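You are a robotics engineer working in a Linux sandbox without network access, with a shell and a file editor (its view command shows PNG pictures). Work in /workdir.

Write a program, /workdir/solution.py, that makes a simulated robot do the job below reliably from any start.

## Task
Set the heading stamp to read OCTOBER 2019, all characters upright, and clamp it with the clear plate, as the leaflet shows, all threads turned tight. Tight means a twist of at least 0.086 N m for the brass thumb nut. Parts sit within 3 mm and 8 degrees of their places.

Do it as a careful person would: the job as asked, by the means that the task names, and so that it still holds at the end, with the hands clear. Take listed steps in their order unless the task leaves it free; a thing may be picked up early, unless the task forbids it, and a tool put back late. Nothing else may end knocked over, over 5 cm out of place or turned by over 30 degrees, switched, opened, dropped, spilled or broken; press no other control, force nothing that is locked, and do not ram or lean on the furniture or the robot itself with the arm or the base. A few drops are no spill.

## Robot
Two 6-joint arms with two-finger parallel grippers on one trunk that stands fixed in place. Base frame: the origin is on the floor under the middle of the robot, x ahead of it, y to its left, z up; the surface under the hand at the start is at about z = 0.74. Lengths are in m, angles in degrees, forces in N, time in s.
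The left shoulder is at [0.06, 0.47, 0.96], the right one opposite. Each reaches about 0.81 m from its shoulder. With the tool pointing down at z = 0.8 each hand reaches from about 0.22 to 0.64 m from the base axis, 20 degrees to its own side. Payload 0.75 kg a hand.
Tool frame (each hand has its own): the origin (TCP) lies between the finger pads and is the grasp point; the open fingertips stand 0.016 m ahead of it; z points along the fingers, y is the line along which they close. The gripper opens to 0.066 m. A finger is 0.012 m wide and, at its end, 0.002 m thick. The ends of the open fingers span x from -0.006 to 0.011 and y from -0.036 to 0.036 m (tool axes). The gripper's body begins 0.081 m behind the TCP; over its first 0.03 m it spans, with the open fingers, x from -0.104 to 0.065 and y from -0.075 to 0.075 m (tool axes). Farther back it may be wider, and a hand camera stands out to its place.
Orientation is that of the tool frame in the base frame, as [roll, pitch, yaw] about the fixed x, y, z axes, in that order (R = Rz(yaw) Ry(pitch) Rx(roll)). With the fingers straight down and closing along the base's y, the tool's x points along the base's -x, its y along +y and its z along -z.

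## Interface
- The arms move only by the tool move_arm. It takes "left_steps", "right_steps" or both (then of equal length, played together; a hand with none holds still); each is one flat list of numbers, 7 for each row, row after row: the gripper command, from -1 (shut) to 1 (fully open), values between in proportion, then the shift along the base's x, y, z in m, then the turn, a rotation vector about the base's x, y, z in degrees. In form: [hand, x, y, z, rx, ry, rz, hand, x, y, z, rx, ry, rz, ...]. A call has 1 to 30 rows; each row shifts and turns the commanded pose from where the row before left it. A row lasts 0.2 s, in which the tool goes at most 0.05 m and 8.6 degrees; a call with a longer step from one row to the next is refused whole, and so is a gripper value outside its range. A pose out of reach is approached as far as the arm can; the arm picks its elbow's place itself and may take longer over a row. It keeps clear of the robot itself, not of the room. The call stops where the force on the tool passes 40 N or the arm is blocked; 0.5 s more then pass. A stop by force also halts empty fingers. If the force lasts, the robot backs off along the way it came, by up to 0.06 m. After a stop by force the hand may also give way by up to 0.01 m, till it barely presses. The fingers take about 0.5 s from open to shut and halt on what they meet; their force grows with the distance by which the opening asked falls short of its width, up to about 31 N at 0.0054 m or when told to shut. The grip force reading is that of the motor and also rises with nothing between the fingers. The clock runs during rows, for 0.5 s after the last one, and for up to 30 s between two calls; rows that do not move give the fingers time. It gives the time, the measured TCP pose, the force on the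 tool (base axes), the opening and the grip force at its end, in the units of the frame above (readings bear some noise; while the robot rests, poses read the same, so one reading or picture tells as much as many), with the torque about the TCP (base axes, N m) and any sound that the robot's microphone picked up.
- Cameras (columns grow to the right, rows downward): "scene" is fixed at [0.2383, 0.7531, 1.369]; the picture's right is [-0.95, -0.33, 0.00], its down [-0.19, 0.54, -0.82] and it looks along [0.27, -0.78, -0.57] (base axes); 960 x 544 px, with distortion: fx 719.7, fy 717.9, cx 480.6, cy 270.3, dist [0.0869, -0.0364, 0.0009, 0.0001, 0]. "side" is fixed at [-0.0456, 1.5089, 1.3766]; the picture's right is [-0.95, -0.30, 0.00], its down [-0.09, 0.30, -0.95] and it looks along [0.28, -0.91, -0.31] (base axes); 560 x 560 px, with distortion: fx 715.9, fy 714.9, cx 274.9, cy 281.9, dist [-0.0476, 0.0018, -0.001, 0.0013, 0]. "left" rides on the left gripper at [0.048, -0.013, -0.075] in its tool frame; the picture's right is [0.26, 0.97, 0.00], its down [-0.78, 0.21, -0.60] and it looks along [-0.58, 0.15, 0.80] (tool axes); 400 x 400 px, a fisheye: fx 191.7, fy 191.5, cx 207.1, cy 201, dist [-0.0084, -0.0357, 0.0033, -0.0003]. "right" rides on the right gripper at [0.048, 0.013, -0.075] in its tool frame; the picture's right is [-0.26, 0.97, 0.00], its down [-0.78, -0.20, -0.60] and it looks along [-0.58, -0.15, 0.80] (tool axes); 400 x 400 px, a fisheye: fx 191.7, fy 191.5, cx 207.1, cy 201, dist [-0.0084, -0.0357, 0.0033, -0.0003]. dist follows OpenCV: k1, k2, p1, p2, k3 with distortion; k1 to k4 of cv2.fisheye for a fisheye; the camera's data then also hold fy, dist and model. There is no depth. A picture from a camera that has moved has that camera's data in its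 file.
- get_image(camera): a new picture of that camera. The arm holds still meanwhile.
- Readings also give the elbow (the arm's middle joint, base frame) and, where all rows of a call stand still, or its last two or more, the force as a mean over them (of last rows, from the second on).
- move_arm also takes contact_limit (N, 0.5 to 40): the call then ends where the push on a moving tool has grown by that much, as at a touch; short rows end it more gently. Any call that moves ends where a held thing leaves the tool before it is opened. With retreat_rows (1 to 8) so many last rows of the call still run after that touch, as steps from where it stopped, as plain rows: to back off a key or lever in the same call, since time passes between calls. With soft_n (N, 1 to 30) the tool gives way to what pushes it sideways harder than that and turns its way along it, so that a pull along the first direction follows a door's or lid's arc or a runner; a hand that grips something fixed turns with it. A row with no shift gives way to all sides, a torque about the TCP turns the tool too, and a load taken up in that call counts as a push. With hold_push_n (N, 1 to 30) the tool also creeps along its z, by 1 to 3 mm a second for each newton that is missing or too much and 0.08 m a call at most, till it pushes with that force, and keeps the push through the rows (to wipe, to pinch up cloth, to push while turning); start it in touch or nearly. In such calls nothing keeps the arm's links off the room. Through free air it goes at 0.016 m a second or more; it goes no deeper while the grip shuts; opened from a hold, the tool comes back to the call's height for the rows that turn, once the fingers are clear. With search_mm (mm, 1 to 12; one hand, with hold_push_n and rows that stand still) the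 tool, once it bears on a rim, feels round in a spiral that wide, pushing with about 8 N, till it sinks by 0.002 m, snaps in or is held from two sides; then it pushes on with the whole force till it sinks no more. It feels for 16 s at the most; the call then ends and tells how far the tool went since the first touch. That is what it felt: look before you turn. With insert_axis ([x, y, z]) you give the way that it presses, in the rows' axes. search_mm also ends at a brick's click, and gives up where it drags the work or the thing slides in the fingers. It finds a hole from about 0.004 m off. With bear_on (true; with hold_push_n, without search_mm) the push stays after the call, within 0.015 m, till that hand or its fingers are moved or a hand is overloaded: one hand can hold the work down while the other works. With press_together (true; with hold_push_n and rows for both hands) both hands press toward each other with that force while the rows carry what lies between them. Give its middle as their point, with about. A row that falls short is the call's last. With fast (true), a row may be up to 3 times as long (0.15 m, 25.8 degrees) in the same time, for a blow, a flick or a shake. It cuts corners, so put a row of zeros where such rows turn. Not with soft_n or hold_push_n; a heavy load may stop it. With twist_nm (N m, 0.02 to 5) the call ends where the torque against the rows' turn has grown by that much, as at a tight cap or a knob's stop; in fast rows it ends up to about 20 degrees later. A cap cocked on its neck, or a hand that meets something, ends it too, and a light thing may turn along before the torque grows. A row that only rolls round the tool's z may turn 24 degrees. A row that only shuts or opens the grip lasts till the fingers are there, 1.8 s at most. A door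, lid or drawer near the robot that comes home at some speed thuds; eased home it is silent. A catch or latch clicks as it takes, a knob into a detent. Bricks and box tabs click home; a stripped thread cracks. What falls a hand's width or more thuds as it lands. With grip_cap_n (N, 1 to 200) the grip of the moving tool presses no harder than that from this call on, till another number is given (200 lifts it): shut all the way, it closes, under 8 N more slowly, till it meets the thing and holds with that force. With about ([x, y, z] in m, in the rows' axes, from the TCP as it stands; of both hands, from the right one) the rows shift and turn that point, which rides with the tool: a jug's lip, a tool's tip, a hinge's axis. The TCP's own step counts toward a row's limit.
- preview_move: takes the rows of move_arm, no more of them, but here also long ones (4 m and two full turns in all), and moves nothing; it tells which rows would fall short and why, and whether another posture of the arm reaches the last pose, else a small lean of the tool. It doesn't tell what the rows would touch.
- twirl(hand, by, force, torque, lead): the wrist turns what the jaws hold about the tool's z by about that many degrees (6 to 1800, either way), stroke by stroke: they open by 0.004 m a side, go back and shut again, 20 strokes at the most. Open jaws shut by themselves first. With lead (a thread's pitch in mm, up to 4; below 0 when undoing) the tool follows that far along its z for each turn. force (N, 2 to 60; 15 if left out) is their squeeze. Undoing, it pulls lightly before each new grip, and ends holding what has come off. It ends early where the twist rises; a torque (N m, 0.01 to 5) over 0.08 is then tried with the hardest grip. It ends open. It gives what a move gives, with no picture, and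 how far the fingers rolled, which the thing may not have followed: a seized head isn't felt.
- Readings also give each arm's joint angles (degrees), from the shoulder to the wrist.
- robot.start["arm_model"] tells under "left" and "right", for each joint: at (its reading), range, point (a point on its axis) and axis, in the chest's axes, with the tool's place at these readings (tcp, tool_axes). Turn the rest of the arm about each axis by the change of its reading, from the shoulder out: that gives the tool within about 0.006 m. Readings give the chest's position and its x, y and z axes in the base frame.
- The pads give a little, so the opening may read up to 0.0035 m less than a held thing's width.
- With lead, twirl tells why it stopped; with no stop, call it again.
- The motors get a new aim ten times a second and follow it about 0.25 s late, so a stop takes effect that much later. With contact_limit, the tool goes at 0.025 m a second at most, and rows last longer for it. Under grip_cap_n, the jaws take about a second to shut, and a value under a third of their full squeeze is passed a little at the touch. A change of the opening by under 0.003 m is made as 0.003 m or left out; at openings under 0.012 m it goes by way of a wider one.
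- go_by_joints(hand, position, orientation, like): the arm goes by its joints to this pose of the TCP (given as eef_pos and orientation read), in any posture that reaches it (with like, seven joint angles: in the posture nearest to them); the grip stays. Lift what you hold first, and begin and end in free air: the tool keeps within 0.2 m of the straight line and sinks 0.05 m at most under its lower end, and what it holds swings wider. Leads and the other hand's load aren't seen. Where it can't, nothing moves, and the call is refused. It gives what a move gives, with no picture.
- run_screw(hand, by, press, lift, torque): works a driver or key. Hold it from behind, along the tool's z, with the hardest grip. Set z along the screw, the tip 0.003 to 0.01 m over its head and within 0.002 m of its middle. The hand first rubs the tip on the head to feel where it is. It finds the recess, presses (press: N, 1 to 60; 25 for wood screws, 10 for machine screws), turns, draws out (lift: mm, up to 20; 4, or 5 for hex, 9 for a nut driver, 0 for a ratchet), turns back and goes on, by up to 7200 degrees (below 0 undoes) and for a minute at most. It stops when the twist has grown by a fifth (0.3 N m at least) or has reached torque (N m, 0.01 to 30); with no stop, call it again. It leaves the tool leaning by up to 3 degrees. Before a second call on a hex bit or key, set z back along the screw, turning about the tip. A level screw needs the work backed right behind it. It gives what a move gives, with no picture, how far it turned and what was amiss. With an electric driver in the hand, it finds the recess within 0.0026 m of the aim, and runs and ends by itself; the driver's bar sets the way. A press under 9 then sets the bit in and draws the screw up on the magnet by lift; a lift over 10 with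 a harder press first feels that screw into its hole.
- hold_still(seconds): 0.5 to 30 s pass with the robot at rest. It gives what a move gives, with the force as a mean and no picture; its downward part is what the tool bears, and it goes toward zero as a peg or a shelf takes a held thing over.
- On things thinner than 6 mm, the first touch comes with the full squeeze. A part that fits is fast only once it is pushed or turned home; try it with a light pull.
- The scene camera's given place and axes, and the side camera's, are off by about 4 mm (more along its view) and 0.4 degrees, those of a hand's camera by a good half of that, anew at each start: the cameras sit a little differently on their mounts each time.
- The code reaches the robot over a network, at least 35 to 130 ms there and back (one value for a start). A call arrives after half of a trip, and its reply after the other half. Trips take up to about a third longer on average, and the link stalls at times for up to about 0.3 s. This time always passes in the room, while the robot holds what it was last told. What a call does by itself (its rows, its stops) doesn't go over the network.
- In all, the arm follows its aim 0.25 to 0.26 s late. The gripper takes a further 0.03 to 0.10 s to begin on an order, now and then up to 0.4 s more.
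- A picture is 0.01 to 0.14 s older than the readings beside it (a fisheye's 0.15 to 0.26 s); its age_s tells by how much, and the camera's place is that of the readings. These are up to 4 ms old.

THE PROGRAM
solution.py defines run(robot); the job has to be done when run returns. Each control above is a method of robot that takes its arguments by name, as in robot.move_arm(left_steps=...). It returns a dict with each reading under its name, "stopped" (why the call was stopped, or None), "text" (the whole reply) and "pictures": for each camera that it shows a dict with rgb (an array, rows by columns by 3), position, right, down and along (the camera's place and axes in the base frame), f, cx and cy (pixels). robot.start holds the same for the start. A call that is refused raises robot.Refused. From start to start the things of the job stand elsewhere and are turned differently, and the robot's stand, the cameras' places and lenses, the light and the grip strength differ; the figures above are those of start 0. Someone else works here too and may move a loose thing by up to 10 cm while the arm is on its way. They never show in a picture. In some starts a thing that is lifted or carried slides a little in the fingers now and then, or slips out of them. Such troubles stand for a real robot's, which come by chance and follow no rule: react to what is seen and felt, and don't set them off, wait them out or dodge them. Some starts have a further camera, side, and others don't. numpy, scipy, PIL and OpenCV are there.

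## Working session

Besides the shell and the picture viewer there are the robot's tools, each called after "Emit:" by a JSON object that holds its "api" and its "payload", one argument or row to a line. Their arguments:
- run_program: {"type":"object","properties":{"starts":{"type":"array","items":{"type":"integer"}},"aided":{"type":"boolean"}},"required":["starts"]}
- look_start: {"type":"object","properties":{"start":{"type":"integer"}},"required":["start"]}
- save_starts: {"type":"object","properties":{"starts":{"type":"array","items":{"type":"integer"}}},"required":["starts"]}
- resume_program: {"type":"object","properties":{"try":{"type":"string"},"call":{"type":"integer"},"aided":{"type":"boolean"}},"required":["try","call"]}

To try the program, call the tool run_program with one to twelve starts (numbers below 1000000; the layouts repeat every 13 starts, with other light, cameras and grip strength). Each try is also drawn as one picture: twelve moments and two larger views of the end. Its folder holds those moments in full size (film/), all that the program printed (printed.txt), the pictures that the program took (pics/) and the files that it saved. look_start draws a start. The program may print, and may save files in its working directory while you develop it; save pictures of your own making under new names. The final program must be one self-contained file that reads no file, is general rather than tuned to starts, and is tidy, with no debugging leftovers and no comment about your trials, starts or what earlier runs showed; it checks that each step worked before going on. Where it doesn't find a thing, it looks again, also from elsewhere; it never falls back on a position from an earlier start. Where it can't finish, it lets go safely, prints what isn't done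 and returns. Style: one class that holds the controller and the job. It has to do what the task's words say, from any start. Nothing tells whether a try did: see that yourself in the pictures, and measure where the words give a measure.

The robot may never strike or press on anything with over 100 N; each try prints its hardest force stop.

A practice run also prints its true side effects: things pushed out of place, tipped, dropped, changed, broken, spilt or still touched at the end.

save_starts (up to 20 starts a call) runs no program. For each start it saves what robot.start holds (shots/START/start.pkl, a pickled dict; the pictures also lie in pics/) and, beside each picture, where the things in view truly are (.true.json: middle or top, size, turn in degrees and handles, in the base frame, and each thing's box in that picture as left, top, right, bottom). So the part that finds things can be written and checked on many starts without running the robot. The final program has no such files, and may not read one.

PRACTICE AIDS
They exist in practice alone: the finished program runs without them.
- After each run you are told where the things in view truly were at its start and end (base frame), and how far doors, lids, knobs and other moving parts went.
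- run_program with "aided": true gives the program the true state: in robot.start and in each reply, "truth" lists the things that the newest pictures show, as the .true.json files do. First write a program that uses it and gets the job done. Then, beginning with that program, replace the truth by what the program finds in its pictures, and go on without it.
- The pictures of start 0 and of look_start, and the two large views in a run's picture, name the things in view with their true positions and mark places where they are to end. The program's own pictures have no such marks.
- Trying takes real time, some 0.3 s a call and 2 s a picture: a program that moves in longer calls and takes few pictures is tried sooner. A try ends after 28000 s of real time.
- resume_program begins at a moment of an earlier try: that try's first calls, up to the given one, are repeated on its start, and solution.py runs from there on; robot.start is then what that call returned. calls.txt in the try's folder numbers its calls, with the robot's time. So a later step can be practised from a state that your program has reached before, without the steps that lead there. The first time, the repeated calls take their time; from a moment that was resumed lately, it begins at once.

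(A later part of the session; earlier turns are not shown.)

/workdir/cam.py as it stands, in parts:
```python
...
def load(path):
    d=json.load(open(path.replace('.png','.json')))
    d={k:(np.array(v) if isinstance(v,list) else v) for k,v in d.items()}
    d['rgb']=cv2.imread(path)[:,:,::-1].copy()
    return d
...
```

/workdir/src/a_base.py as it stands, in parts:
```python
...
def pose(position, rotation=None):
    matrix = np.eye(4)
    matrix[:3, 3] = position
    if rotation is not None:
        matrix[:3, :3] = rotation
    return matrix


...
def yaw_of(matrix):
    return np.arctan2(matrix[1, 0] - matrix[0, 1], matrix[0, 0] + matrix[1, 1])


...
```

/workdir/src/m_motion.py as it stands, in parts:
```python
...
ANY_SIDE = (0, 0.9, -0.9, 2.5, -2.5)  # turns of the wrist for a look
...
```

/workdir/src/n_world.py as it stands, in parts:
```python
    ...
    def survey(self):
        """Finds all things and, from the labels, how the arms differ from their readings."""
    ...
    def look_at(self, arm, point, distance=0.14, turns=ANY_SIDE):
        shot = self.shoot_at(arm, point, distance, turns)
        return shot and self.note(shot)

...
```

```bash
cd /workdir && cat src/a_base.py src/b_sight.py src/d_calibrate.py; cat build.sh final.sh resume.sh lg.sh pv.py show.py
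```

```text
"""Sets the heading stamp to OCTOBER 2019 and clamps it with the clear plate."""
import collections
import contextlib
import functools
import itertools
from types import SimpleNamespace

import cv2
import numpy as np
from scipy import ndimage
from scipy.spatial.transform import Rotation

deg = np.radians
UP = np.array([0.0, 0.0, 1.0])
HANDS = ("left", "right")

# The arms (m, rad).
UPPER_ARM = np.array([0.05955, 0.0, 0.3])
FOREARM, WRIST_TO_TCP = 0.3, 0.1997
FLANGE = np.array([[0.0, 0, 1], [0, 1, 0], [-1, 0, 0]])
JOINT_LOW = deg([-100, -100, -85, -100, 12, -170])
JOINT_HIGH = deg([100, 69.3, 85, 100, 120, 170])
WRIST_REACH = 0.592  # farther out, the elbow's friction reads as a large force
SLIDING_LEAD = deg([0.03, 0.68, 0.42, 0.12, 0.15, 0.10])  # how far a joint trails its aim
STICKING_LEAD = deg([0.45, 1.25, 0.95, 0.60, 0.70, 0.55])
USUAL_SAG, MOST_SAG = deg([0, -1.1, -0.5, 0, 0.1, 0]), deg([3, 4, 7, 3, 5, 3])  # aim less reading, at rest
FULL_OPENING = 0.066
TIP_X, TIP_Z = 0.0037, 0.016  # the middle of a finger's end in the tool's axes
TABLE = 0.74
NEAR_EDGE = 0.195  # nothing is set down nearer to the robot


# ---------------------------------------------------------------- geometry

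def spin(vector):
    return Rotation.from_rotvec(vector).as_matrix()


def spin_of(matrix):
    return Rotation.from_matrix(matrix).as_rotvec()


def about(axis, angle):
    """Rotation about the x (0), y (1) or z (2) axis."""
    i, j = (axis + 1) % 3, (axis + 2) % 3
    matrix = np.eye(3)
    matrix[i, i] = matrix[j, j] = np.cos(angle)
    matrix[j, i] = np.sin(angle)
    matrix[i, j] = -matrix[j, i]
    return matrix


def pose(position, rotation=None):
    matrix = np.eye(4)
    matrix[:3, 3] = position
    if rotation is not None:
        matrix[:3, :3] = rotation
    return matrix


def nudge(six):
    """The pose of a shift and a rotation vector."""
    return pose(six[:3], spin(six[3:]))


def standing(xy, yaw=0.0, z=TABLE):
    return pose([xy[0], xy[1], z], about(2, yaw))


def inverse(matrix):
    return pose(-matrix[:3, :3].T @ matrix[:3, 3], matrix[:3, :3].T)


def apply(matrix, points):
    return np.asarray(points, float) @ matrix[:3, :3].T + matrix[:3, 3]


def shifted(matrix, shift):
    return pose(matrix[:3, 3] + shift, matrix[:3, :3])


def yaw_of(matrix):
    return np.arctan2(matrix[1, 0] - matrix[0, 1], matrix[0, 0] + matrix[1, 1])


def wrap(angle, period=2 * np.pi):
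    return (angle + period / 2) % period - period / 2


def bearing(vector):
    return np.arctan2(vector[1], vector[0])


def norm(vector):
    return np.linalg.norm(vector, axis=-1)


def unit(vector):
    return vector / (norm(vector)[..., None] + 1e-12)


def pointing(heading, lean=0.0):
    """Fingers down, leaning toward the heading; the hand camera is on the side away from it."""
    return about(2, heading) @ about(1, -lean) @ np.diag([-1.0, 1, -1])


def forward(shoulder, q):
    """The tool's pose at these joint angles."""
    upper = about(2, q[0]) @ about(1, q[1])
    fore = upper @ about(1, q[2])
    hand = fore @ about(0, q[3]) @ about(1, q[4]) @ about(0, q[5])
    tcp = shoulder + upper @ UPPER_ARM + fore[:, 0] * FOREARM + hand[:, 0] * WRIST_TO_TCP
    return pose(tcp, hand @ FLANGE)


def backward(shoulder, tool):
    """The joint angles for a tool pose (elbow up), and the wrist's distance from the shoulder."""
    wrist = tool[:3, 3] - tool[:3, 2] * WRIST_TO_TCP - shoulder
    out, distance, upper = np.hypot(*wrist[:2]), norm(wrist), norm(UPPER_ARM)
    cosine = (upper ** 2 + distance ** 2 - FOREARM ** 2) / (2 * upper * distance)
    rise = np.arctan2(wrist[2], out) + np.arccos(np.clip(cosine, -1, 1))
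    fall = np.arctan2(upper * np.sin(rise) - wrist[2], out - upper * np.cos(rise))
    q0, q1 = bearing(wrist), np.arctan2(UPPER_ARM[2], UPPER_ARM[0]) - rise
    m = (about(2, q0) @ about(1, fall)).T @ tool[:3, :3] @ FLANGE.T
    q = [q0, q1, fall - q1, np.arctan2(m[1, 0], -m[2, 0]), np.arccos(np.clip(m[0, 0], -1, 1)),
         np.arctan2(m[0, 1], m[0, 2])]
    return np.array(q), distance


# ---------------------------------------------------------------- cameras

def make_view(picture):
    axes = np.array([picture["right"], picture["down"], picture["along"]], float).T
    return SimpleNamespace(
        rgb=np.asarray(picture["rgb"], np.float32)[..., :3],
        pose=pose(picture["position"], Rotation.from_matrix(axes).as_matrix()),
        focal=np.array([picture["f"], picture.get("fy", picture["f"])]),
        centre=np.array([picture["cx"], picture["cy"]]),
        dist=np.r_[picture.get("dist", []), np.zeros(5)][:5],
        fisheye=picture.get("model") == "fisheye",
        clear=np.ones(np.shape(picture["rgb"])[:2], np.uint8))


def project(view, points):
    """The pixels at which points, given in the camera's axes, show."""
    x, y, z = np.moveaxis(np.asarray(points), -1, 0)
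    k = view.dist
    if view.fisheye:
        radius = np.hypot(x, y) + 1e-12
        angle = np.minimum(np.arctan2(radius, z), 1.5)
        a2 = angle * angle
        scale = angle * (1 + a2 * (k[0] + a2 * (k[1] + a2 * (k[2] + a2 * k[3])))) / radius
        x, y = x * scale, y * scale
    else:
        x, y = x / np.maximum(z, 1e-3), y / np.maximum(z, 1e-3)
        r2 = np.minimum(x * x + y * y, 1.6)
        scale = 1 + r2 * (k[0] + r2 * (k[1] + r2 * k[4]))
        x, y = (x * scale + 2 * k[2] * x * y + k[3] * (r2 + 2 * x * x),
                y * scale + 2 * k[3] * x * y + k[2] * (r2 + 2 * y * y))
    return np.stack([x, y], -1) * view.focal + view.centre


def on_level(camera, directions, z):
    """Where rays from a camera meet the level z."""
    directions = directions @ camera[:3, :3].T
    return camera[:3, 3] + directions * ((z - camera[2, 3]) / np.minimum(directions[..., 2], -1e-3))[..., None]


def sample(image, pixels, mode=cv2.INTER_LINEAR):
    """Image values at a list or a grid of pixels."""
    grid = np.asarray(pixels, np.float32)
    if grid.ndim == 2:
        return cv2.remap(image, grid[None], None, mode)[0]
    return cv2.remap(image, grid, None, mode)



# ---------------------------------------------------------------- colours

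def flat_grid(half_x, half_y, step):
    """Points of a plane, laid out as a picture with x to the right and y up."""
    xs, ys = (np.arange(-round(half / step), round(half / step) + 1) * step for half in (half_x, half_y))
    x, y = np.meshgrid(xs, -ys)
    return np.stack([x, y, 0 * x], -1)


def tints(rgb):
    """Redness and blueness against green, which light and shade leave much alone."""
    logs = np.log(np.maximum(rgb, 0) + 6)
    return np.stack([logs[..., 0] - logs[..., 1], logs[..., 2] - logs[..., 1]], -1)


def is_teal(rgb):
    return (rgb[..., 1] - rgb[..., 0]) / (rgb[..., 1] + rgb[..., 0] + 12) > 0.08


def blur(image, sigma):
    return cv2.GaussianBlur(np.asarray(image, np.float32), (0, 0), sigma)


def peaks(score, least, apart):
    """Rows and columns of local maxima, the best first."""
    top = (score == ndimage.maximum_filter(score, apart)) & (score > least)
    return sorted(zip(*np.nonzero(top)), key=lambda cell: -score[cell])


# ---------------------------------------------------------------- labels

def oval(x, y, wide, high, start=0, end=360):
    return [(x + wide * np.cos(a), y + high * np.sin(a)) for a in deg(np.linspace(start, end, 17))]


GLYPHS = {  # middle lines of the strokes, in mm
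    "O": [oval(0, 0.3, 3.4, 4.1)],
    "C": [oval(0.2, 0.3, 3.2, 4.1, 35, 325)],
    "T": [[(-3.2, 4.3), (3.2, 4.3)], [(0, 4.2), (0, -3.8)]],
    "B": [oval(0.4, 2.4, 2, 1.9, 90, -90) + [(-2.4, 0.5)],
          oval(0.9, -1.7, 1.9, 2, 90, -90) + [(-2.5, -3.7), (-2.5, 4.3), (0.5, 4.3)]],
    "E": [[(2.8, 4.3), (-2.3, 4.3), (-2.3, -3.6), (3, -3.6)], [(-2.2, 0.4), (2.4, 0.4)]],
    "R": [[(-2.4, -3.8), (-2.4, 4.3)] + oval(0.7, 2.1, 2.1, 2.2, 90, -90) + [(-2.4, 0)], [(0.7, 0), (2.7, -3.9)]],
    "N": [[(-2.6, -3.8), (-2.3, 4.6), (2.5, -4), (2.7, 4.5)]],
    "V": [[(-3, 4.4), (0, -4.1), (3, 4.4)]],
    "M": [[(-3, -3.8), (-2.5, 4.8), (0, -3.5), (2.5, 4.8), (3, -3.8)]],
    "2": [oval(0, 2.3, 2.2, 2, 170, -45) + [(-1.7, -2.3), (-2.4, -3.7), (2.4, -3.7)]],
    "0": [oval(0, 0.4, 2, 4.2)],
    "1": [[(-1.3, 3.2), (0.3, 4.5), (0.2, -3.7)], [(-1.5, -3.7), (1.9, -3.7)]],
    "9": [oval(0, 2, 2.2, 2.4), oval(-0.2, 0.1, 2.5, 3.8, 30, -135), [(-3.5, -6.2), (3.5, -6.2)]],
    "8": [oval(0, 2.5, 2.1, 2), oval(0, -1.6, 2.3, 2.2)],
    "3": [oval(-0.2, 2.5, 2.1, 1.9, 165, -95), oval(-0.1, -1.6, 2.3, 2.1, 90, -165)],
}
LABEL_GRID = flat_grid(0.009, 0.009, 0.0005)
LABEL_RIM = np.abs(LABEL_GRID).max(-1)


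@functools.lru_cache(None)
def label_picture(glyph, softness):
    """Paper and ink of a label on LABEL_GRID, blurred by so many tenths of a mm."""
    fine = flat_grid(0.012, 0.012, 0.0001)
    ink = np.zeros(fine.shape[:2], np.uint8)
    for stroke in GLYPHS[glyph]:
        underline = stroke[0][1] < -5
        cv2.polylines(ink, [np.int32(np.array(stroke) * [80, -80] + 960)], False, 1, 6 if underline else 12, shift=3)
    paper = np.abs(fine).max(-1) < 0.00745
    return tuple(blur(layer, softness)[30:211:5, 30:211:5] for layer in (paper, ink))


def likeness(a, b):
    return float(unit(a - a.mean()) @ unit(b - b.mean()))


def softness_at(view, point):
    return int(np.clip(0.9e4 * norm(point) / view.focal[0], 4, 16))


def fit_label(view, glyph, label):
    """Refines a label's pose in the camera's axes; a change of size counts as one of distance."""
    paper, ink = label_picture(glyph, softness_at(view, label[:3, 3]))
    basis = np.stack([np.ones(paper.size), paper.ravel(), ink.ravel()], 1)
    inner, label = LABEL_RIM.ravel() < 0.0066, label.copy()
    x, y = LABEL_GRID[..., 0].ravel(), LABEL_GRID[..., 1].ravel()
    for _ in range(8):
        rgb = sample(view.rgb, project(view, apply(label, LABEL_GRID)), cv2.INTER_CUBIC).reshape(-1, 3)
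        seen = np.where(inner, 1.0, 0.6)
        gains = np.linalg.lstsq(basis * seen[:, None], rgb[:, 2] * seen, rcond=None)[0]
        model = basis @ gains
        down, right = (slope.ravel() / 0.0005 for slope in np.gradient(model.reshape(paper.shape)))
        slopes = np.stack([right, -down, -down * x - right * y, right * x - down * y], 1)
        step = np.linalg.lstsq(np.c_[slopes, basis] * seen[:, None], (model - rgb[:, 2]) * seen, rcond=None)[0]
        step = np.clip(step[:4], -np.array([0.001, 0.001, 0.1, 0.05]), [0.001, 0.001, 0.1, 0.05])
        label = label @ pose([step[0], step[1], 0], about(2, step[2]))
        label[:3, 3] /= 1 + step[3]
        if norm(step[:2]) < 2e-5 and norm(step[2:]) < 0.003:
            break
    return SimpleNamespace(glyph=glyph, pose=label, whole=likeness(rgb[:, 2], model),
                           score=likeness(rgb[inner].sum(1), -ink.ravel()[inner]))


def read_label(view, guess, glyphs=tuple(GLYPHS)):
    """Readings of the label near a pose in the camera's axes, the likeliest first."""
    softness = softness_at(view, guess[:3, 3])
    paper, ink = label_picture("O", softness)
    plain = paper - blur(ink, 5)
    grid, found = flat_grid(0.014, 0.014, 0.0005), []
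    for angle in deg(np.arange(0, 90, 7.5)):
        turned = guess @ pose([0, 0, 0], about(2, angle))
        blue = sample(view.rgb, project(view, apply(turned, grid)))[..., 2]
        _, best, _, (column, row) = cv2.minMaxLoc(cv2.matchTemplate(blue, plain, cv2.TM_CCOEFF_NORMED))
        found.append((best, turned @ pose(grid[row + 18, column + 18])))
    square = max(found, key=lambda item: item[0])[1]
    grid, found = flat_grid(0.008, 0.008, 0.0005), []
    for quarter in range(4):
        turned = square @ pose([0, 0, 0], about(2, quarter * np.pi / 2))
        grey = -sample(view.rgb, project(view, apply(turned, grid))).sum(-1)
        for glyph in glyphs:
            match = cv2.matchTemplate(grey, label_picture(glyph, softness)[1][6:-6, 6:-6], cv2.TM_CCOEFF_NORMED)
            _, best, _, (column, row) = cv2.minMaxLoc(match)
            found.append((best, glyph, turned @ pose(grid[row + 12, column + 12])))
    found.sort(key=lambda item: -item[0])
    readings = [fit_label(view, glyph, start) for best, glyph, start in found[:7] if best > max(0.5, found[0][0] - 0.2)]
    return sorted(readings, key=lambda reading: -reading.score)


# ---------------------------------------------------------------- outlines

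def rectangle(x, y, half_x, half_y, z, margin, step=0.003):
    """Points along the sides of a rectangle, each with its outward direction."""
    marks = []
    for axis, (along, across) in enumerate(((half_x, half_y), (half_y, half_x))):
        for t, side in itertools.product(np.linspace(margin - along, along - margin, int(2 * along / step)), (-1, 1)):
            point, out = np.roll([t, side * across], axis), np.roll([0, side], axis)
            marks.append([x + point[0], y + point[1], z, *out, 0, -out[1], out[0], 0])
    return np.array(marks, float)


def find_edges(view, place, marks, reach, strength):
    """Looks across each mark (point, outward, along) for the edge that strength(inside, outside) rates best."""
    points = apply(place, marks[:, :3])
    at = project(view, points)
    out, along = (project(view, points + 1e-4 * marks[:, k:k + 3] @ place[:3, :3].T) - at for k in (3, 6))
    along = unit(along)
    across = along[:, ::-1] * [1, -1]
    across *= np.where((across * out).sum(1) < 0, -1, 1)[:, None]
    offsets = np.arange(-reach - 2, reach + 2.01, 0.25)
    line = at[:, None] + across[:, None] * offsets[:, None]
    profile = sum(sample(view.rgb, line + k * along[:, None], cv2.INTER_CUBIC) for k in (-1, 0, 1)) / 3
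    rating = strength(profile[:, 2:-14], profile[:, 14:-2], profile[:, 10:-6] - profile[:, 6:-10])
    rows, best = np.arange(len(at)), np.clip(rating.argmax(1), 1, rating.shape[1] - 2)
    before, top, after = (rating[rows, best + k] for k in (-1, 0, 1))
    good = (top >= np.maximum(before, after)) & (np.minimum(before, after) > 0) & (top > 1)
    good &= sample(view.clear, line[:, ::8], cv2.INTER_NEAREST).all(1)
    offset = offsets[best + 8] + np.clip(0.125 * (before - after) / (before - 2 * top + after - 1e-6), -0.2, 0.2)
    return at + across * offset[:, None], across, good


def fit_outline(view, place, marks, strength, spread, reaches=(4, 2.5, 1.5)):
    """Refines a thing's pose in the camera's axes on its edges.

    spread tells how far each of its three shifts and three turns may be off at first.
    """
    six, spread = np.zeros(6), np.asarray(spread, float)
    for reach in reaches:
        edges, across, good = find_edges(view, place @ nudge(six), marks, reach, strength)

        def misses(change):
            return ((project(view, apply(place @ nudge(change), marks[:, :3])) - edges) * across).sum(1)

        for scale in (reach / 2, reach / 4, reach / 5, reach / 5):
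            miss = misses(six)
            slopes = np.stack([(misses(six + 1e-5 * axis) - miss) / 1e-5 for axis in np.eye(6)], 1)
            weights = good / (1 + (miss / scale) ** 2)
            firmness = slopes.T @ (slopes * weights[:, None]) + np.diag(spread ** -2)
            six = six - np.linalg.solve(firmness, slopes.T @ (weights * miss) + six / spread ** 2)
    hits = good & (np.abs(misses(six)) < np.maximum(0.7, 0.0005 * view.focal[0] / norm(apply(place, marks[:, :3]))))
    shown = sample(view.clear, edges, cv2.INTER_NEAREST) > 0
    return SimpleNamespace(pose=place @ nudge(six), hits=int(hits.sum()), score=hits.sum() / (shown.sum() + 3),
                           firmness=firmness)


FRAME_HEIGHT, PITCH, ROW = 0.018, 0.02044, 0.0179
POCKETS = np.array([((k - 3) * PITCH, ROW, 0) for k in range(7)] + [((k - 1.5) * PITCH, -ROW, 0) for k in range(4)])
FRAME_RIM = rectangle(0, 0, 0.098, 0.0329, FRAME_HEIGHT, 0.009, 0.004)
MOUTHS = [rectangle(x, y, 0.0088, 0.0088, FRAME_HEIGHT, 0.003, 0.004) * [1, 1, 1, -1, -1, 1, 1, 1, 1] for x, y, _ in POCKETS]
FRAME_MARKS = np.vstack([FRAME_RIM] + MOUTHS + [FRAME_RIM[FRAME_RIM[:, 3] != 0]] * 2)  # the ends count threefold
LOOK_ALIKES = ([pose([k * PITCH, 0, 0]) for k in (-2, -1, 1, 2)]
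               + [pose([k * PITCH, 0, 0], about(2, np.pi)) for k in (-1.5, -0.5, 0, 0.5, 1.5)])


def teal_edge(inside, outside, change):
    return norm(change) / 8 * is_teal(inside) * ((change[..., 1] < 0) | (change[..., 0] > change[..., 1] + 5))


def finger_marks():
    """The outlines of the open fingers' ends as the hand camera sees them, in the tool's axes."""
    marks = []
    for side in (-1, 1):
        front, back = (np.array([TIP_X + x, side * FULL_OPENING / 2, TIP_Z]) for x in (0.0051, -0.0051))
        for start, along, out, steps in (
                (front, (0.21, 0.41 * side, -1), (1, side / 2, 0), np.arange(3, 35, 2)),
                (back, (-0.33, 0.08 * side, -1), (0, -side, 0), np.arange(4, 45, 3)),
                (front, (-1, 0, 0), (0, -side, 1), np.arange(2, 9))):
            marks += [np.r_[start + np.array(along) * step / 1000, out, along] for step in steps]
    return np.array(marks)


def dark_edge(inside, outside, change):
    return change.sum(-1) / 30 * (inside.max(-1) < 0.7 * outside.max(-1))


def hide(view, corners, margin=2):
    """Marks what a convex body, given by corners in the camera's axes, covers of the view."""
    shares = np.linspace(0, 1, 7)[:, None, None, None]
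    points = corners[:, None] * shares + corners[None] * (1 - shares)
    hull = np.int32(np.round(cv2.convexHull(np.float32(project(view, points.reshape(-1, 3))))))
    cv2.fillConvexPoly(view.clear, hull, 0)
    cv2.polylines(view.clear, [hull], True, 0, 2 * margin - 1)


def hide_hand(view, mount, width):
    """Marks the fingers, the gripper's body and the fisheye's dark corners."""
    rows, columns = np.indices(view.clear.shape)
    view.clear &= np.hypot(columns - view.centre[0], rows - view.centre[1]) < 1.0 * view.focal[0] + 5
    view.clear &= rows < view.centre[1] + 0.7 * view.focal[1]
    for side in (-1, 1):
        corners = np.array([[0.0094, 0, 0.016], [-0.001, 0, 0.016], [0.019, 0.018, -0.028], [-0.025, 0.004, -0.055],
                            [0.02, 0.04, -0.05], [-0.03, 0.04, -0.06]]) * [1, side, 1] + [0, side * width / 2, 0]
        hide(view, apply(inverse(mount), corners))


# ---------------------------------------------------------------- calibration

MODEL_SPREAD = np.r_[deg([0.8, 0.5, 0.5, 2.5, 2, 3]), 0.004, 0.0015, 0.0012, [0.0007] * 3, [deg(0.4)] * 3]


def tool_at(arm, q, model=None):
    """Where the tool truly is. An arm's model holds joint offsets, a shift of its base and one of its camera."""
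    model = arm.model if model is None else model
    return forward(arm.shoulder + model[6:9], q + model[:6])


def mount_of(arm, model=None):
    return inverse(arm.fingers.pose @ nudge((arm.model if model is None else model)[9:]))


def calibrate(arms, tracks, levels, level_spread):
    """Fits the arms' models so that all sightings of each label agree; gives the labels' poses.

    A track lists (shot, pose in the camera's axes) for a label that has not moved; levels are their heights.
    """
    shots = list({id(shot): shot for track in tracks for shot, _ in track}.values())
    number = {id(shot): k for k, shot in enumerate(shots)}
    label_of, shot_of = np.array([(k, number[id(shot)]) for k, track in enumerate(tracks) for shot, _ in track]).T
    seen = np.array([label for track in tracks for _, label in track])
    distance, size = norm(seen[:, :3, 3]), len(MODEL_SPREAD)
    stiffness = [np.linalg.cholesky(arm.fingers.firmness).T for arm in arms]

    def cameras(arm, model):
        mount = mount_of(arm, model)
        return np.array([tool_at(arm, shot.q, model) @ mount if shot.arm is arm else 0 * mount for shot in shots])

    def misses(camera, labels):
        camera, labels = camera[shot_of], labels[label_of]
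        local = np.einsum("nji,nj->ni", camera[:, :3, :3], labels[:, :3] - camera[:, :3, 3])
        turned = camera[:, :3, :3] @ seen[:, :3, :3]
        yaw = np.arctan2(turned[:, 1, 0] - turned[:, 0, 1], turned[:, 0, 0] + turned[:, 1, 1])
        return np.c_[(unit(local) - unit(seen[:, :3, 3])) / 0.0015, np.log(norm(local) / distance) / 0.04,
                     wrap(yaw - labels[:, 3], np.pi / 2) / (0.2 * distance)].ravel()

    def priors(models, labels):
        return np.r_[(models / MODEL_SPREAD).ravel(), (labels[:, 2] - levels) / level_spread,
                     np.ravel([rigid @ model[9:] for rigid, model in zip(stiffness, models)])]

    def split(x):
        return x[:size * len(arms)].reshape(-1, size), x[size * len(arms):].reshape(-1, 4)

    firsts = [tool_at(shot.arm, shot.q) @ mount_of(shot.arm) @ label for (shot, label), *_ in tracks]
    x = np.r_[np.ravel([arm.model for arm in arms]),
              np.ravel([[*first[:2, 3], level, yaw_of(first)] for first, level in zip(firsts, levels)])]
    for tolerance in (20, 5, 2, 2):
        known = [cameras(arm, model) for arm, model in zip(arms, split(x)[0])]

        def errors(change):
            models, labels = split(x + change)
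            camera = sum(cameras(arm, model) if moved.any() else same
                         for arm, model, moved, same in zip(arms, models, split(change)[0], known))
            return np.r_[misses(camera, labels), priors(models, labels)]

        error, step = errors(0 * x), 0 * x
        slopes = np.array([errors(1e-6 * axis) - error for axis in np.eye(len(x))]).T / 1e-6
        weights = np.ones(len(error))
        for _ in range(6):
            left = norm((error + slopes @ step)[:5 * len(seen)].reshape(-1, 5))
            weights[:5 * len(seen)] = np.repeat(1 / (1 + (left / tolerance) ** 2), 5)
            step = -np.linalg.solve(slopes.T @ (slopes * weights[:, None]) + np.eye(len(x)), slopes.T @ (weights * error))
        x = x + step
    models, labels = split(x)
    for arm, model in zip(arms, models):
        arm.model = model
    return [standing(label, label[3], label[2]) for label in labels]
#!/bin/bash
cd /workdir; cat src/[a-e]_*.py src/[m-p]_*.py $@ > solution.py; python3 -m pyflakes solution.py 2>/dev/null; python3 -c "import ast;ast.parse(open('solution.py').read())"; wc -l solution.py
#!/bin/bash
cd /workdir; cat src/[a-e]_*.py src/[m-p]_*.py | grep -v '#DBG' > solution.py; python3 -m py_compile solution.py && wc -l solution.py
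#!/bin/bash
# resume.sh run_dir call [extra files]
cd /workdir; python3 - "$1" "$2" <<'P'
import pickle,sys
S=pickle.load(open('runs/'+sys.argv[1]+'/snaps.pkl','rb')); print(sorted(S))
open('/tmp/snap.py','w').write('\nSNAP = %r\n'%S[int(sys.argv[2])])
P
./build.sh src/z_dev.py /tmp/snap.py ${@:3}
#!/bin/bash
# lg.sh run pattern
for d in runs/$1*; do echo "== $d"; grep -E "$2" $d/log.txt | sed 's/  */ /g; s/\[ /[/g; s/ \]/]/g' | cut -c1-${3:-110} | uniq | head -${4:-40}; done
import sys,glob,cv2,numpy as np,os
run=sys.argv[1];a,b=int(sys.argv[2]),int(sys.argv[3]);z=float(sys.argv[4]) if len(sys.argv)>4 else 0.8
fs=sorted((int(os.path.basename(f).split('_')[0]),f) for f in glob.glob(f'runs/{run}/pics/*.png'))
ims=[]
for n,f in fs:
    if a<=n<=b:
        im=cv2.resize(cv2.imread(f)[20:340,40:360],None,fx=z,fy=z,interpolation=cv2.INTER_AREA if z<1 else cv2.INTER_CUBIC);cv2.putText(im,str(n),(3,16),0,.5,(0,255,255),2);ims.append(im)
w=1300//ims[0].shape[1];ims=ims[:w*(800//ims[0].shape[0])]
ims+=[0*ims[0]]*(-len(ims)%w)
cv2.imwrite('view/a.png',np.vstack([np.hstack(ims[i:i+w]) for i in range(0,len(ims),w)]))
import sys,builtins,pickle
exec(open('load.py').read()); builtins.Thing=Thing
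from plot import sheet
def draw(im,view,pts,col,z,off):
    for p in project(view,pts): cv2.circle(im,tuple(np.int32(((p+.5)*z-.5-off)*4)),3,col,-1,cv2.LINE_AA,2)
def edges(box):
    c=corners_of(box); return np.vstack([np.linspace(a,b,int(norm(a-b)/.002)+2) for a,b in itertools.combinations(c,2) if (a!=b).sum()==1])
def crop(e,z=3,win=(110,50,310,250),over=True):
    v=e['view']; im=cv2.resize(v.rgb,None,fx=z,fy=z,interpolation=cv2.INTER_CUBIC)[win[1]*z:win[3]*z,win[0]*z:win[2]*z].copy(); off=np.array(win[:2])*z
    if over and e['mount'] is not None:
        cam=e['tool']@e['mount']
        for kind,g,P,boxes in e['things']:
            if kind=='frame':
                draw(im,v,apply(inverse(cam)@P,np.vstack([FRAME_RIM]+MOUTHS)[:,:3]),(255,0,0),z,off)
                draw(im,v,apply(inverse(cam)@P,[(x+.003*np.cos(a),.003*np.sin(a),STUD_HEIGHT) for x in(-STUD_X,STUD_X) for a in np.arange(8)*np.pi/4]),(255,0,255),z,off)
        if e['held']:
            for b in BODIES[e['held']]: draw(im,v,apply(inverse(e['mount'])@inverse(e['grip']),edges(np.array(b))),(0,0,255),z,off)
    cv2.putText(im,str(e['call']),(5,20),0,.6,(255,255,0),2); return im
if __name__=='__main__':
    L=pickle.load(open('runs/%s/log.pkl'%sys.argv[1],'rb')); calls=[int(c) for c in sys.argv[2].split(',')]
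    z=int(sys.argv[3]) if len(sys.argv)>3 else 2; win=eval(sys.argv[4]) if len(sys.argv)>4 else (110,70,310,270); over=len(sys.argv)<6
    sheet([crop(e,z,win,over) for c in calls for e in L if e['call']==c],max(1,1300//(z*(win[2]-win[0]))),'a')
```

```bash
cd /workdir && ./final.sh; wc -l solution.py; cmp solution.py final_v1.py; ls runs/039_start203 runs/039_start210; cat runs/039_start203/printed.txt | head -40; sed -n 480,600p runs/039_start203/calls.txt | cut -c1-160
```

```text
1940 solution.py
1940 solution.py
runs/039_start203:
calls.txt
film.png
printed.txt
solution.py

runs/039_start210:
calls.txt
film.png
printed.txt
solution.py
Setback: the right arm has stopped: stopped in row 29 (right hand): the held thing left the tool; the commanded pose is now the measured one
Setback: the right arm has stopped: stopped in row 11 (right hand): the held thing left the tool; the commanded pose is now the measured one
Setback: the nut isn't where it was
Setback: a part can't be found
Setback: a part can't be found
Setback: a part can't be found
Setback: a part can't be found
Setback: a part can't be found
Setback: a part can't be found
Setback: a part can't be found
Setback: a part can't be found
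Not done: starting nut 2, and what follows it.
480 1143.4 s move_arm
481 1143.5 s get_image
482 1146.6 s move_arm
483 1147.6 s move_arm
484 1159.4 s move_arm
485 1162.0 s move_arm
486 1163.1 s move_arm
487 1165.3 s move_arm
488 1171.9 s move_arm
489 1175.0 s move_arm
490 1177.6 s move_arm
491 1177.7 s get_image
492 1180.7 s move_arm
493 1181.8 s move_arm
494 1193.2 s move_arm
495 1196.6 s move_arm
496 1197.6 s move_arm
497 1199.9 s move_arm
498 1200.7 s move_arm
499 1201.5 s go_by_joints
500 1208.2 s move_arm
501 1211.2 s move_arm
502 1213.8 s move_arm
503 1213.9 s get_image
504 1217.0 s move_arm
505 1218.0 s move_arm
506 1227.0 s move_arm
507 1229.3 s move_arm
508 1230.3 s move_arm
509 1232.5 s move_arm
510 1239.2 s move_arm
511 1242.2 s move_arm
512 1244.8 s move_arm
513 1244.9 s get_image
514 1248.0 s move_arm
515 1249.0 s move_arm
516 1259.6 s move_arm
517 1260.8 s move_arm
518 1261.9 s move_arm
519 1264.1 s move_arm
520 1268.7 s move_arm
521 1268.8 s get_image
522 1272.1 s move_arm
523 1272.2 s get_image
524 1275.1 s move_arm
525 1275.2 s get_image
526 1278.4 s move_arm
527 1278.5 s get_image
528 1281.7 s move_arm
529 1281.8 s get_image
530 1284.9 s move_arm
531 1287.5 s move_arm
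532 1287.6 s get_image
533 1290.2 s move_arm
534 1290.3 s get_image
535 1292.9 s move_arm
536 1293.0 s get_image
537 1296.6 s move_arm
538 1296.7 s get_image
539 1299.6 s move_arm
540 1299.7 s get_image
541 1302.5 s move_arm
542 1302.6 s get_image
543 1305.9 s move_arm
544 1306.1 s get_image
545 1309.2 s move_arm
546 1309.3 s get_image
547 1312.7 s move_arm
548 1312.8 s get_image
549 1314.8 s move_arm
550 1315.7 s go_by_joints
551 1319.1 s move_arm
552 1319.2 s get_image
553 1322.8 s move_arm
554 1322.9 s get_image
555 1325.8 s move_arm
556 1325.9 s get_image
557 1329.9 s move_arm
558 1332.3 s move_arm
559 1332.4 s get_image
560 1335.3 s move_arm
561 1335.4 s get_image
562 1338.5 s move_arm
563 1338.7 s get_image
564 1342.1 s move_arm
565 1342.2 s get_image
566 1344.7 s move_arm
567 1344.8 s get_image
568 1347.8 s move_arm
569 1348.0 s get_image
570 1351.5 s move_arm
571 1351.7 s get_image
572 1354.4 s move_arm
573 1354.5 s get_image
574 1358.5 s move_arm
575 1358.6 s get_image
576 1362.3 s move_arm
577 1362.4 s get_image
578 1365.5 s move_arm
579 1365.6 s get_image
580 1369.2 s move_arm
581 1369.3 s get_image
582 1373.5 s move_arm
583 1373.6 s get_image
584 1377.3 s move_arm
585 1377.4 s get_image
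586 1380.6 s move_arm
587 1380.7 s get_image
588 1382.2 s move_arm
589 1383.0 s go_by_joints
590 1386.5 s move_arm
591 1386.6 s get_image
592 1390.5 s move_arm
593 1392.9 s move_arm
594 1393.0 s get_image
595 1395.6 s move_arm
596 1395.7 s get_image
597 1398.2 s move_arm
598 1398.3 s get_image
599 1401.7 s move_arm
600 1401.8 s get_image
```

```bash
cd /workdir && cat /tmp/exp2.py; cat src/x_drop.py; cat runs/039_start210/printed.txt; for d in runs/039*; do echo $d; cat $d/printed.txt | cut -c1-150 | uniq -c; done
```

```text
import pickle
def run(robot):
    for h in ('left','right'):
        p=robot.get_image(camera=h); r=robot.start
        T=pose(r[h+'_eef_pos'],Rotation.from_euler('xyz',r[h+'_orientation'],degrees=True).as_matrix())
        print(h,np.round(T[:3,3],4),round(np.degrees(lean_of(T)),1),r[h+'_gripper_width'],r[h+'_wrist_force'])
        for t in p.get('truth') or []:
            if norm(np.array(t['centre'])-T[:3,3])<.12: print(t['name'],t['centre'],np.round(apply(inverse(T),t['centre'])*1e3,1),t['tilt'],t['yaw'])
    print(r['text'][-400:])

def experiment(s):
    R = np.random.default_rng(int(abs(s.arms[0].q.sum()) * 1e4)); send = s.send; seen = set()
    def dropping(arm, rows, **o):
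        t = arm.held
        if t is not None and not o and len(rows) > 9 and id(t) not in seen and rows[0][2] > 0.004 and abs(s.tool(arm)[2, 3] - 0.77) < 0.03:
            seen.add(id(t))
            if R.random() < (0.2 if t.kind == 'peg' else 0.5) and s.dropped.count(t.kind) < (3 if t.kind == 'peg' else 1):
                k = int(R.integers(2, len(rows) - 3)); s.dropped.append(t.kind)
                send(arm, rows[:k]); arm.opening = 0.024; send(arm, [STILL] * 2); arm.opening = 0.0; send(arm, [STILL])
                arm.command, arm.in_step = arm.q, False
                print('DROP', t.kind, t.glyph, k, len(rows), np.round(s.tool(arm)[:3, 3], 3), s.robot.last.get('sound'))
                s.reply['stopped'] = 'injected drop'
                return True
        return send(arm, rows, **o)
    s.send = dropping; s.dropped = []
    s.run()
Setback: the peg won't go into its pocket
Setback: a part can't be found
Setback: a part can't be found
Setback: a part can't be found
Setback: a part can't be found
Setback: a part can't be found
Setback: a part can't be found
Setback: a part can't be found
Not done: setting peg 3, T, and what follows it.
runs/039_start200
      1 Done.
runs/039_start201
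      1 Done.
runs/039_start202
      1 Setback: things have moved around the peg
      1 Setback: the right arm has stopped: stopped in row 8 (right hand): the held thing left the tool; the commanded pose is now the measured one
      1 Done.
runs/039_start203
      1 Setback: the right arm has stopped: stopped in row 29 (right hand): the held thing left the tool; the commanded pose is now the measured one
      1 Setback: the right arm has stopped: stopped in row 11 (right hand): the held thing left the tool; the commanded pose is now the measured one
      1 Setback: the nut isn't where it was
      8 Setback: a part can't be found
      1 Not done: starting nut 2, and what follows it.
runs/039_start204
      1 Setback: things have moved around the peg
      1 Done.
runs/039_start205
      2 Setback: things have moved around the peg
      1 Done.
runs/039_start206
      1 Done.
runs/039_start207
      1 Done.
runs/039_start208
      1 Done.
runs/039_start209
      1 Setback: the right arm has stopped: stopped in row 5 (right hand): the held thing left the tool; the commanded pose is now the measured one
      1 Done.
runs/039_start210
      1 Setback: the peg won't go into its pocket
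      7 Setback: a part can't be found
      1 Not done: setting peg 3, T, and what follows it.
runs/039_start211
      1 Done.
```

View /workdir/runs/039_start203/film.png

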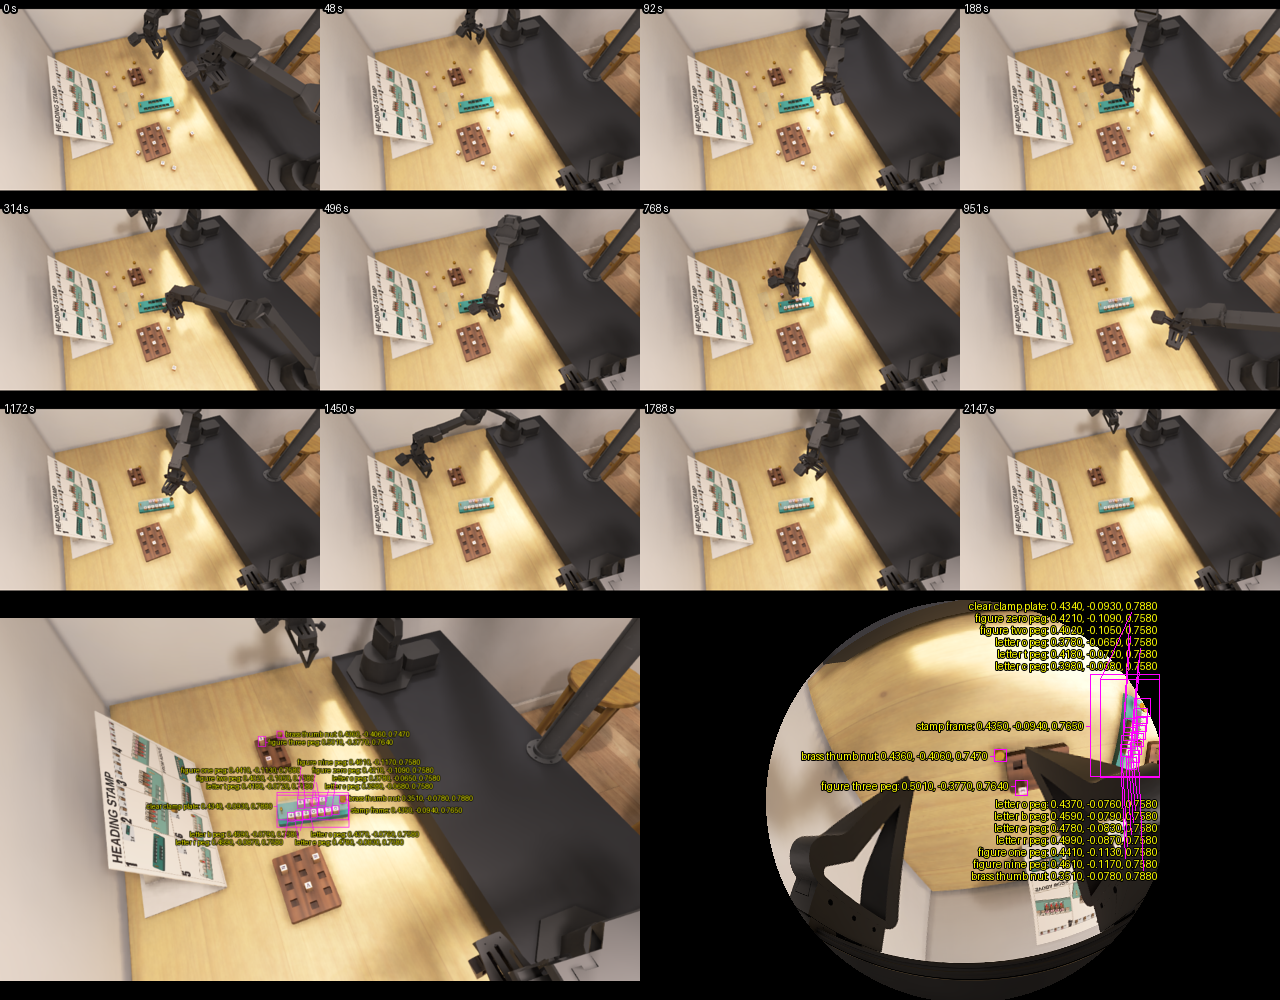

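```bash
cd /workdir && cat > src/x_see.py <<'E'

import pickle
def run(robot):
    import sys
    print(list(robot.start.keys()))
    for k in range(1):
        for h in ('right',):
            p=robot.get_image(camera=h)
            pickle.dump((p, robot.start), open('shot.pkl','wb'))
            for t in p.get('truth') or []: print(t['name'], t['centre'], t['tilt'])
E
./build.sh src/x_see.py; python3 - <<'P'
import json,glob
for s in (8,):
    for f in glob.glob(f'/workdir/shots/{s}/pics/*scene*.true.json')+glob.glob(f'/workdir/shots/{s}/*scene*.true.json'):
        for t in json.load(open(f)):
            if 'nut' in t['name'] or 'rack' in t['name']: print(t['name'],t['centre'])
P
ls shots/8
```

```text
1968 solution.py
pics
start.pklTraceback (most recent call last):
  File "<stdin>", line 5, in <module>
TypeError: string indices must be integers, not 'str'
```

Emit:
{"api": "resume_program", "payload": {
  "try": "039_start203",
  "call": 520,
  "aided": true
}}

```text
start 203: the program ran to its end; ended at 1269 s after 1 calls; force stops 0; side effects: none; picture: runs/044_start203/film.png
truly, at the start (base frame, m): stamp frame middle [0.435, -0.097, 0.765], turned -8.0 degrees; letter o peg middle [0.473, 0.251, 0.756], turned -129.0 degrees; letter c peg middle [0.326, 0.133, 0.756], turned 6.0 degrees; letter t peg middle [0.513, 0.215, 0.756], turned 150.0 degrees; letter o peg middle [0.604, 0.13, 0.756], turned 35.0 degrees; letter b peg middle [0.426, 0.069, 0.756], turned -120.0 degrees; letter e peg middle [0.343, -0.009, 0.756], turned -155.0 degrees; letter r peg middle [0.653, -0.044, 0.756], turned -11.0 degrees; figure two peg middle [0.625, -0.284, 0.756], turned 86.0 degrees; figure zero peg middle [0.385, -0.341, 0.756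], turned -146.0 degrees; figure one peg middle [0.642, -0.413, 0.756], turned -151.0 degrees; figure nine peg middle [0.491, -0.178, 0.756], turned -77.0 degrees; clear clamp plate middle [0.593, -0.153, 0.753], turned -90.0 degrees; brass thumb nut middle [0.458, -0.456, 0.747], turned -81.0 degrees; brass thumb nut middle [0.555, -0.356, 0.747], turned 171.0 degrees; figure eight peg middle [0.501, -0.293, 0.764], turned -90.0 degrees
truly, at the end (base frame, m): stamp frame middle [0.435, -0.094, 0.765], turned -10.0 degrees; letter o peg middle [0.437, -0.076, 0.758], turned -11.0 degrees; letter c peg middle [0.398, -0.068, 0.758], turned -10.0 degrees; letter t peg middle [0.418, -0.072, 0.758], turned -10.0 degrees; letter o peg middle [0.378, -0.065, 0.758], turned -10.0 degrees; letter b peg middle [0.459, -0.079, 0.758], turned -10.0 degrees; letter e peg middle [0.478, -0.083, 0.758], turned -10.0 degrees; letter r peg middle [0.499, -0.087, 0.758], turned -10.0 degrees; figure two peg middle [0.402, -0.105, 0.758], turned -10.0 degrees; figure zero peg middle [0.421, -0.109, 0.758], turned -10.0 degrees; figure one peg middle [0.441, -0.113, 0.758], turned -10.0 degrees; figure nine peg middle [0.461, -0.117, 0.758], turned -10.0 degrees; clear clamp plate middle [0.434, -0.093, 0.788], turned -11.0 degrees; brass thumb nut middle [0.436, -0.406, 0.747], turned -58.0 degrees; brass thumb nut middle [0.351, -0.078, 0.788], turned -143.0 degrees; figure eight peg middle [0.501, -0.293, 0.764], turned -90.0 degrees
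['stopped', 'text', 'time_s', 'left_eef_pos', 'left_orientation', 'left_wrist_force', 'left_mean force', 'left_wrist_torque', 'left_gripper_width', 'left_grip_force', 'left_joint angles', 'left_elbow', 'right_eef_pos', 'right_orientation', 'right_wrist_force', 'right_mean force', 'right_wrist_torque', 'right_gripper_width', 'right_grip_force', 'right_joint angles', 'right_elbow', "right joints allow a turn about the tool's z of", 'chest position', 'chest axes', 'truth', 'pictures', 'arm_model']
stamp frame [0.435, -0.094, 0.765] 0
letter o peg [0.437, -0.076, 0.758] 0
letter c peg [0.398, -0.068, 0.758] 0
letter t peg [0.418, -0.072, 0.758] 0
letter o peg [0.378, -0.065, 0.758] 0
letter b peg [0.459, -0.079, 0.758] 0
letter e peg [0.478, -0.083, 0.758] 0
letter r peg [0.499, -0.087, 0.758] 0
figure two peg [0.402, -0.105, 0.758] 0
figure zero peg [0.421, -0.109, 0.758] 0
figure one peg [0.441, -0.113, 0.758] 0
figure nine peg [0.461, -0.117, 0.758] 0
clear clamp plate [0.434, -0.093, 0.788] 0
brass thumb nut [0.436, -0.406, 0.747] 0
brass thumb nut [0.351, -0.078, 0.788] 0
figure eight peg [0.501, -0.293, 0.764] 0
```

```bash
cd /workdir && cat > src/x_see.py <<'E'

def experiment(s):
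    s.survey()
    print([(t.kind, t.glyph, np.round(t.pose[:3,3],3).tolist(), round(np.degrees(yaw_of(t.pose)))) for t in s.things])
    for turns in (ANY_SIDE, (1.6, 2.6), (-1.6, -2.6)):
        s.look_at(s.arms[1], np.array([0.436,-0.406,0.754]), turns=turns)
        print([(t.kind, np.round(t.pose[:3,3],3).tolist()) for t in s.things if t.kind=='nut'])
E
./build.sh src/z_dev.py src/x_see.py; cat off.py load.py
```

```text
2016 solution.py
import pickle,base64,zlib,io,builtins,sys,time
exec(open('solution.py').read())
def state(run,call=None):
    S=pickle.load(open('runs/%s/snaps.pkl'%run,'rb'))
    n,st=_U(io.BytesIO(zlib.decompress(base64.b64decode(S[call or max(S)])))).load()
    s=StampSetter.__new__(StampSetter); vars(s).update(st); return s
import pickle,glob,sys,numpy as np
for f in sorted(glob.glob('/workdir/src/[a-l]_*.py')): exec(compile(open(f).read(),f,'exec'))
RUNS=sorted(glob.glob('/workdir/runs/008_start*'))
NAME=dict(zip('o c t b e r n v m two zero one nine eight three'.split(),'OCTBERNVM201983'))
def load(r):
    shots,things,sh=pickle.load(open(r+'/log.pkl','rb'))
    for s in shots: s['view']=make_view(s['pic'])
    for h in HANDS:
        S=[s for s in shots if s['cam']==h]; v=make_view(S[0]['pic']); v.rgb=np.percentile([s['view'].rgb for s in S[:8]],70,axis=0).astype(np.float32)
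        m=inverse(fit_outline(v,inverse(inverse(S[0]['read'])@v.pose),finger_marks(),dark_edge,[.004]*3+[.004]*3,(9,5,3,2)).pose)
        hide_hand(v,m,.066)
        for s in S: s['mount']=m; s['view'].clear=v.clear.copy()
    return shots,things,sh
```

Emit:
{"api": "resume_program", "payload": {
  "try": "039_start203",
  "call": 520,
  "aided": true
}}

```text
start 203: the program ran to its end; ended at 1406 s after 72 calls; force stops 0; side effects: none; picture: runs/045_start203/film.png
truly, at the start (base frame, m): stamp frame middle [0.435, -0.097, 0.765], turned -8.0 degrees; letter o peg middle [0.473, 0.251, 0.756], turned -129.0 degrees; letter c peg middle [0.326, 0.133, 0.756], turned 6.0 degrees; letter t peg middle [0.513, 0.215, 0.756], turned 150.0 degrees; letter o peg middle [0.604, 0.13, 0.756], turned 35.0 degrees; letter b peg middle [0.426, 0.069, 0.756], turned -120.0 degrees; letter e peg middle [0.343, -0.009, 0.756], turned -155.0 degrees; letter r peg middle [0.653, -0.044, 0.756], turned -11.0 degrees; figure two peg middle [0.625, -0.284, 0.756], turned 86.0 degrees; figure zero peg middle [0.385, -0.341, 0.756], turned -146.0 degrees; figure one peg middle [0.642, -0.413, 0.756], turned -151.0 degrees; figure nine peg middle [0.491, -0.178, 0.756], turned -77.0 degrees; clear clamp plate middle [0.593, -0.153, 0.753], turned -90.0 degrees; brass thumb nut middle [0.458, -0.456, 0.747], turned -81.0 degrees; brass thumb nut middle [0.555, -0.356, 0.747], turned 171.0 degrees; figure eight peg middle [0.501, -0.293, 0.764], turned -90.0 degrees
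truly, at the end (base frame, m): stamp frame middle [0.435, -0.094, 0.765], turned -10.0 degrees; letter o peg middle [0.437, -0.076, 0.758], turned -11.0 degrees; letter c peg middle [0.398, -0.068, 0.758], turned -10.0 degrees; letter t peg middle [0.418, -0.072, 0.758], turned -10.0 degrees; letter o peg middle [0.378, -0.065, 0.758], turned -10.0 degrees; letter b peg middle [0.459, -0.079, 0.758], turned -10.0 degrees; letter e peg middle [0.478, -0.083, 0.758], turned -10.0 degrees; letter r peg middle [0.499, -0.087, 0.758], turned -10.0 degrees; figure two peg middle [0.402, -0.105, 0.758], turned -10.0 degrees; figure zero peg middle [0.421, -0.109, 0.758], turned -10.0 degrees; figure one peg middle [0.441, -0.113, 0.758], turned -10.0 degrees; figure nine peg middle [0.461, -0.117, 0.758], turned -10.0 degrees; clear clamp plate middle [0.434, -0.093, 0.788], turned -11.0 degrees; brass thumb nut middle [0.436, -0.406, 0.747], turned -58.0 degrees; brass thumb nut middle [0.351, -0.078, 0.788], turned -143.0 degrees; figure three peg middle [0.501, -0.377, 0.764], turned 180.0 degrees
```

```bash
cd /workdir && cat runs/045_start203/log.txt | cut -c1-1200; python3 - <<'P'
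import pickle,builtins
exec(open('/workdir/load.py').read()); builtins.Thing=Thing
L=pickle.load(open('/workdir/runs/045_start203/log.pkl','rb')); print([e['call'] for e in L])
P
python3 show.py 045_start203 68,70,72 2 "(100,40,310,260)"
```

```text
[2]    sync
[5]    sync
[29]    sync
[64] [('rack', None, [0.514, 0.091, 0.74], 90), ('rack', None, [0.472, -0.338, 0.74], 92), ('leaflet', None, [0.703, -0.179, 0.74], 0), ('peg', 'N', [0.556, 0.052, 0.781], -90), ('peg', 'M', [0.473, 0.052, 0.781], -90), ('peg', 'V', [0.515, 0.115, 0.781], 0), ('peg', 'E', [0.473, -0.085, 0.773], -11), ('peg', 'B', [0.453, -0.081, 0.773], -10), ('peg', 'O', [0.431, -0.078, 0.773], 169), ('peg', 'R', [0.493, -0.089, 0.773], -11), ('peg', 'C', [0.392, -0.07, 0.773], -11), ('peg', '8', [0.493, -0.296, 0.781], -90), ('peg', 'O', [0.372, -0.066, 0.773], -10), ('peg', '3', [0.492, -0.38, 0.781], 179), ('peg', 'T', [0.412, -0.074, 0.773], -11), ('peg', '2', [0.395, -0.107, 0.773], -11), ('peg', '9', [0.455, -0.119, 0.773], -9), ('peg', '0', [0.415, -0.111, 0.773], -12), ('peg', '1', [0.435, -0.116, 0.773], -9), ('peg', None, [0.503, -0.068, 0.748], 166)]
[66]    sync
[68] []
[70] []
[72] []
[7, 9, 11, 13, 15, 17, 19, 21, 23, 25, 27, 31, 34, 36, 38, 40, 42, 44, 46, 48, 50, 52, 54, 56, 58, 60, 62, 64, 68, 70, 72]
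```

View /workdir/view/a.png

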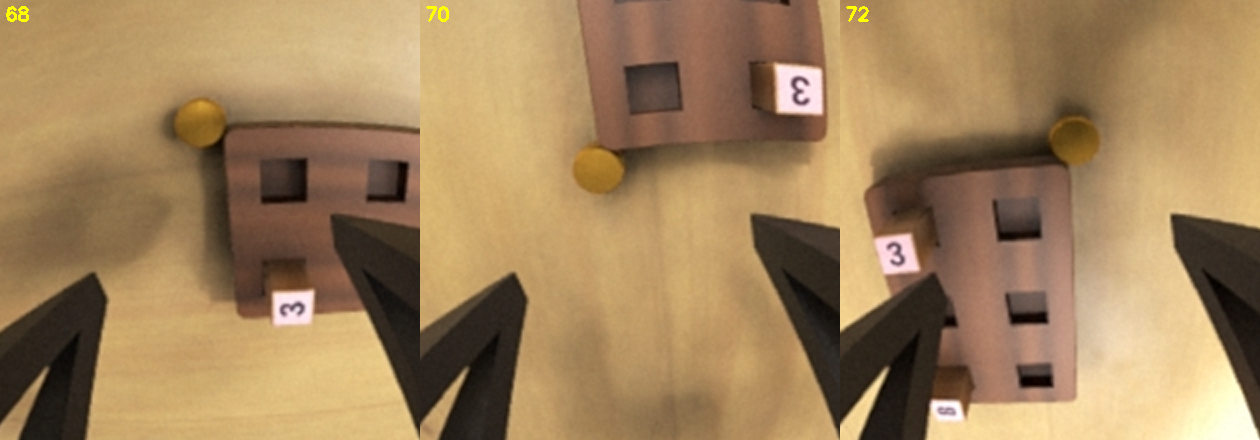

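```bash
cd /workdir && ./build.sh src/z_dev.py
```

```text
2009 solution.py
```

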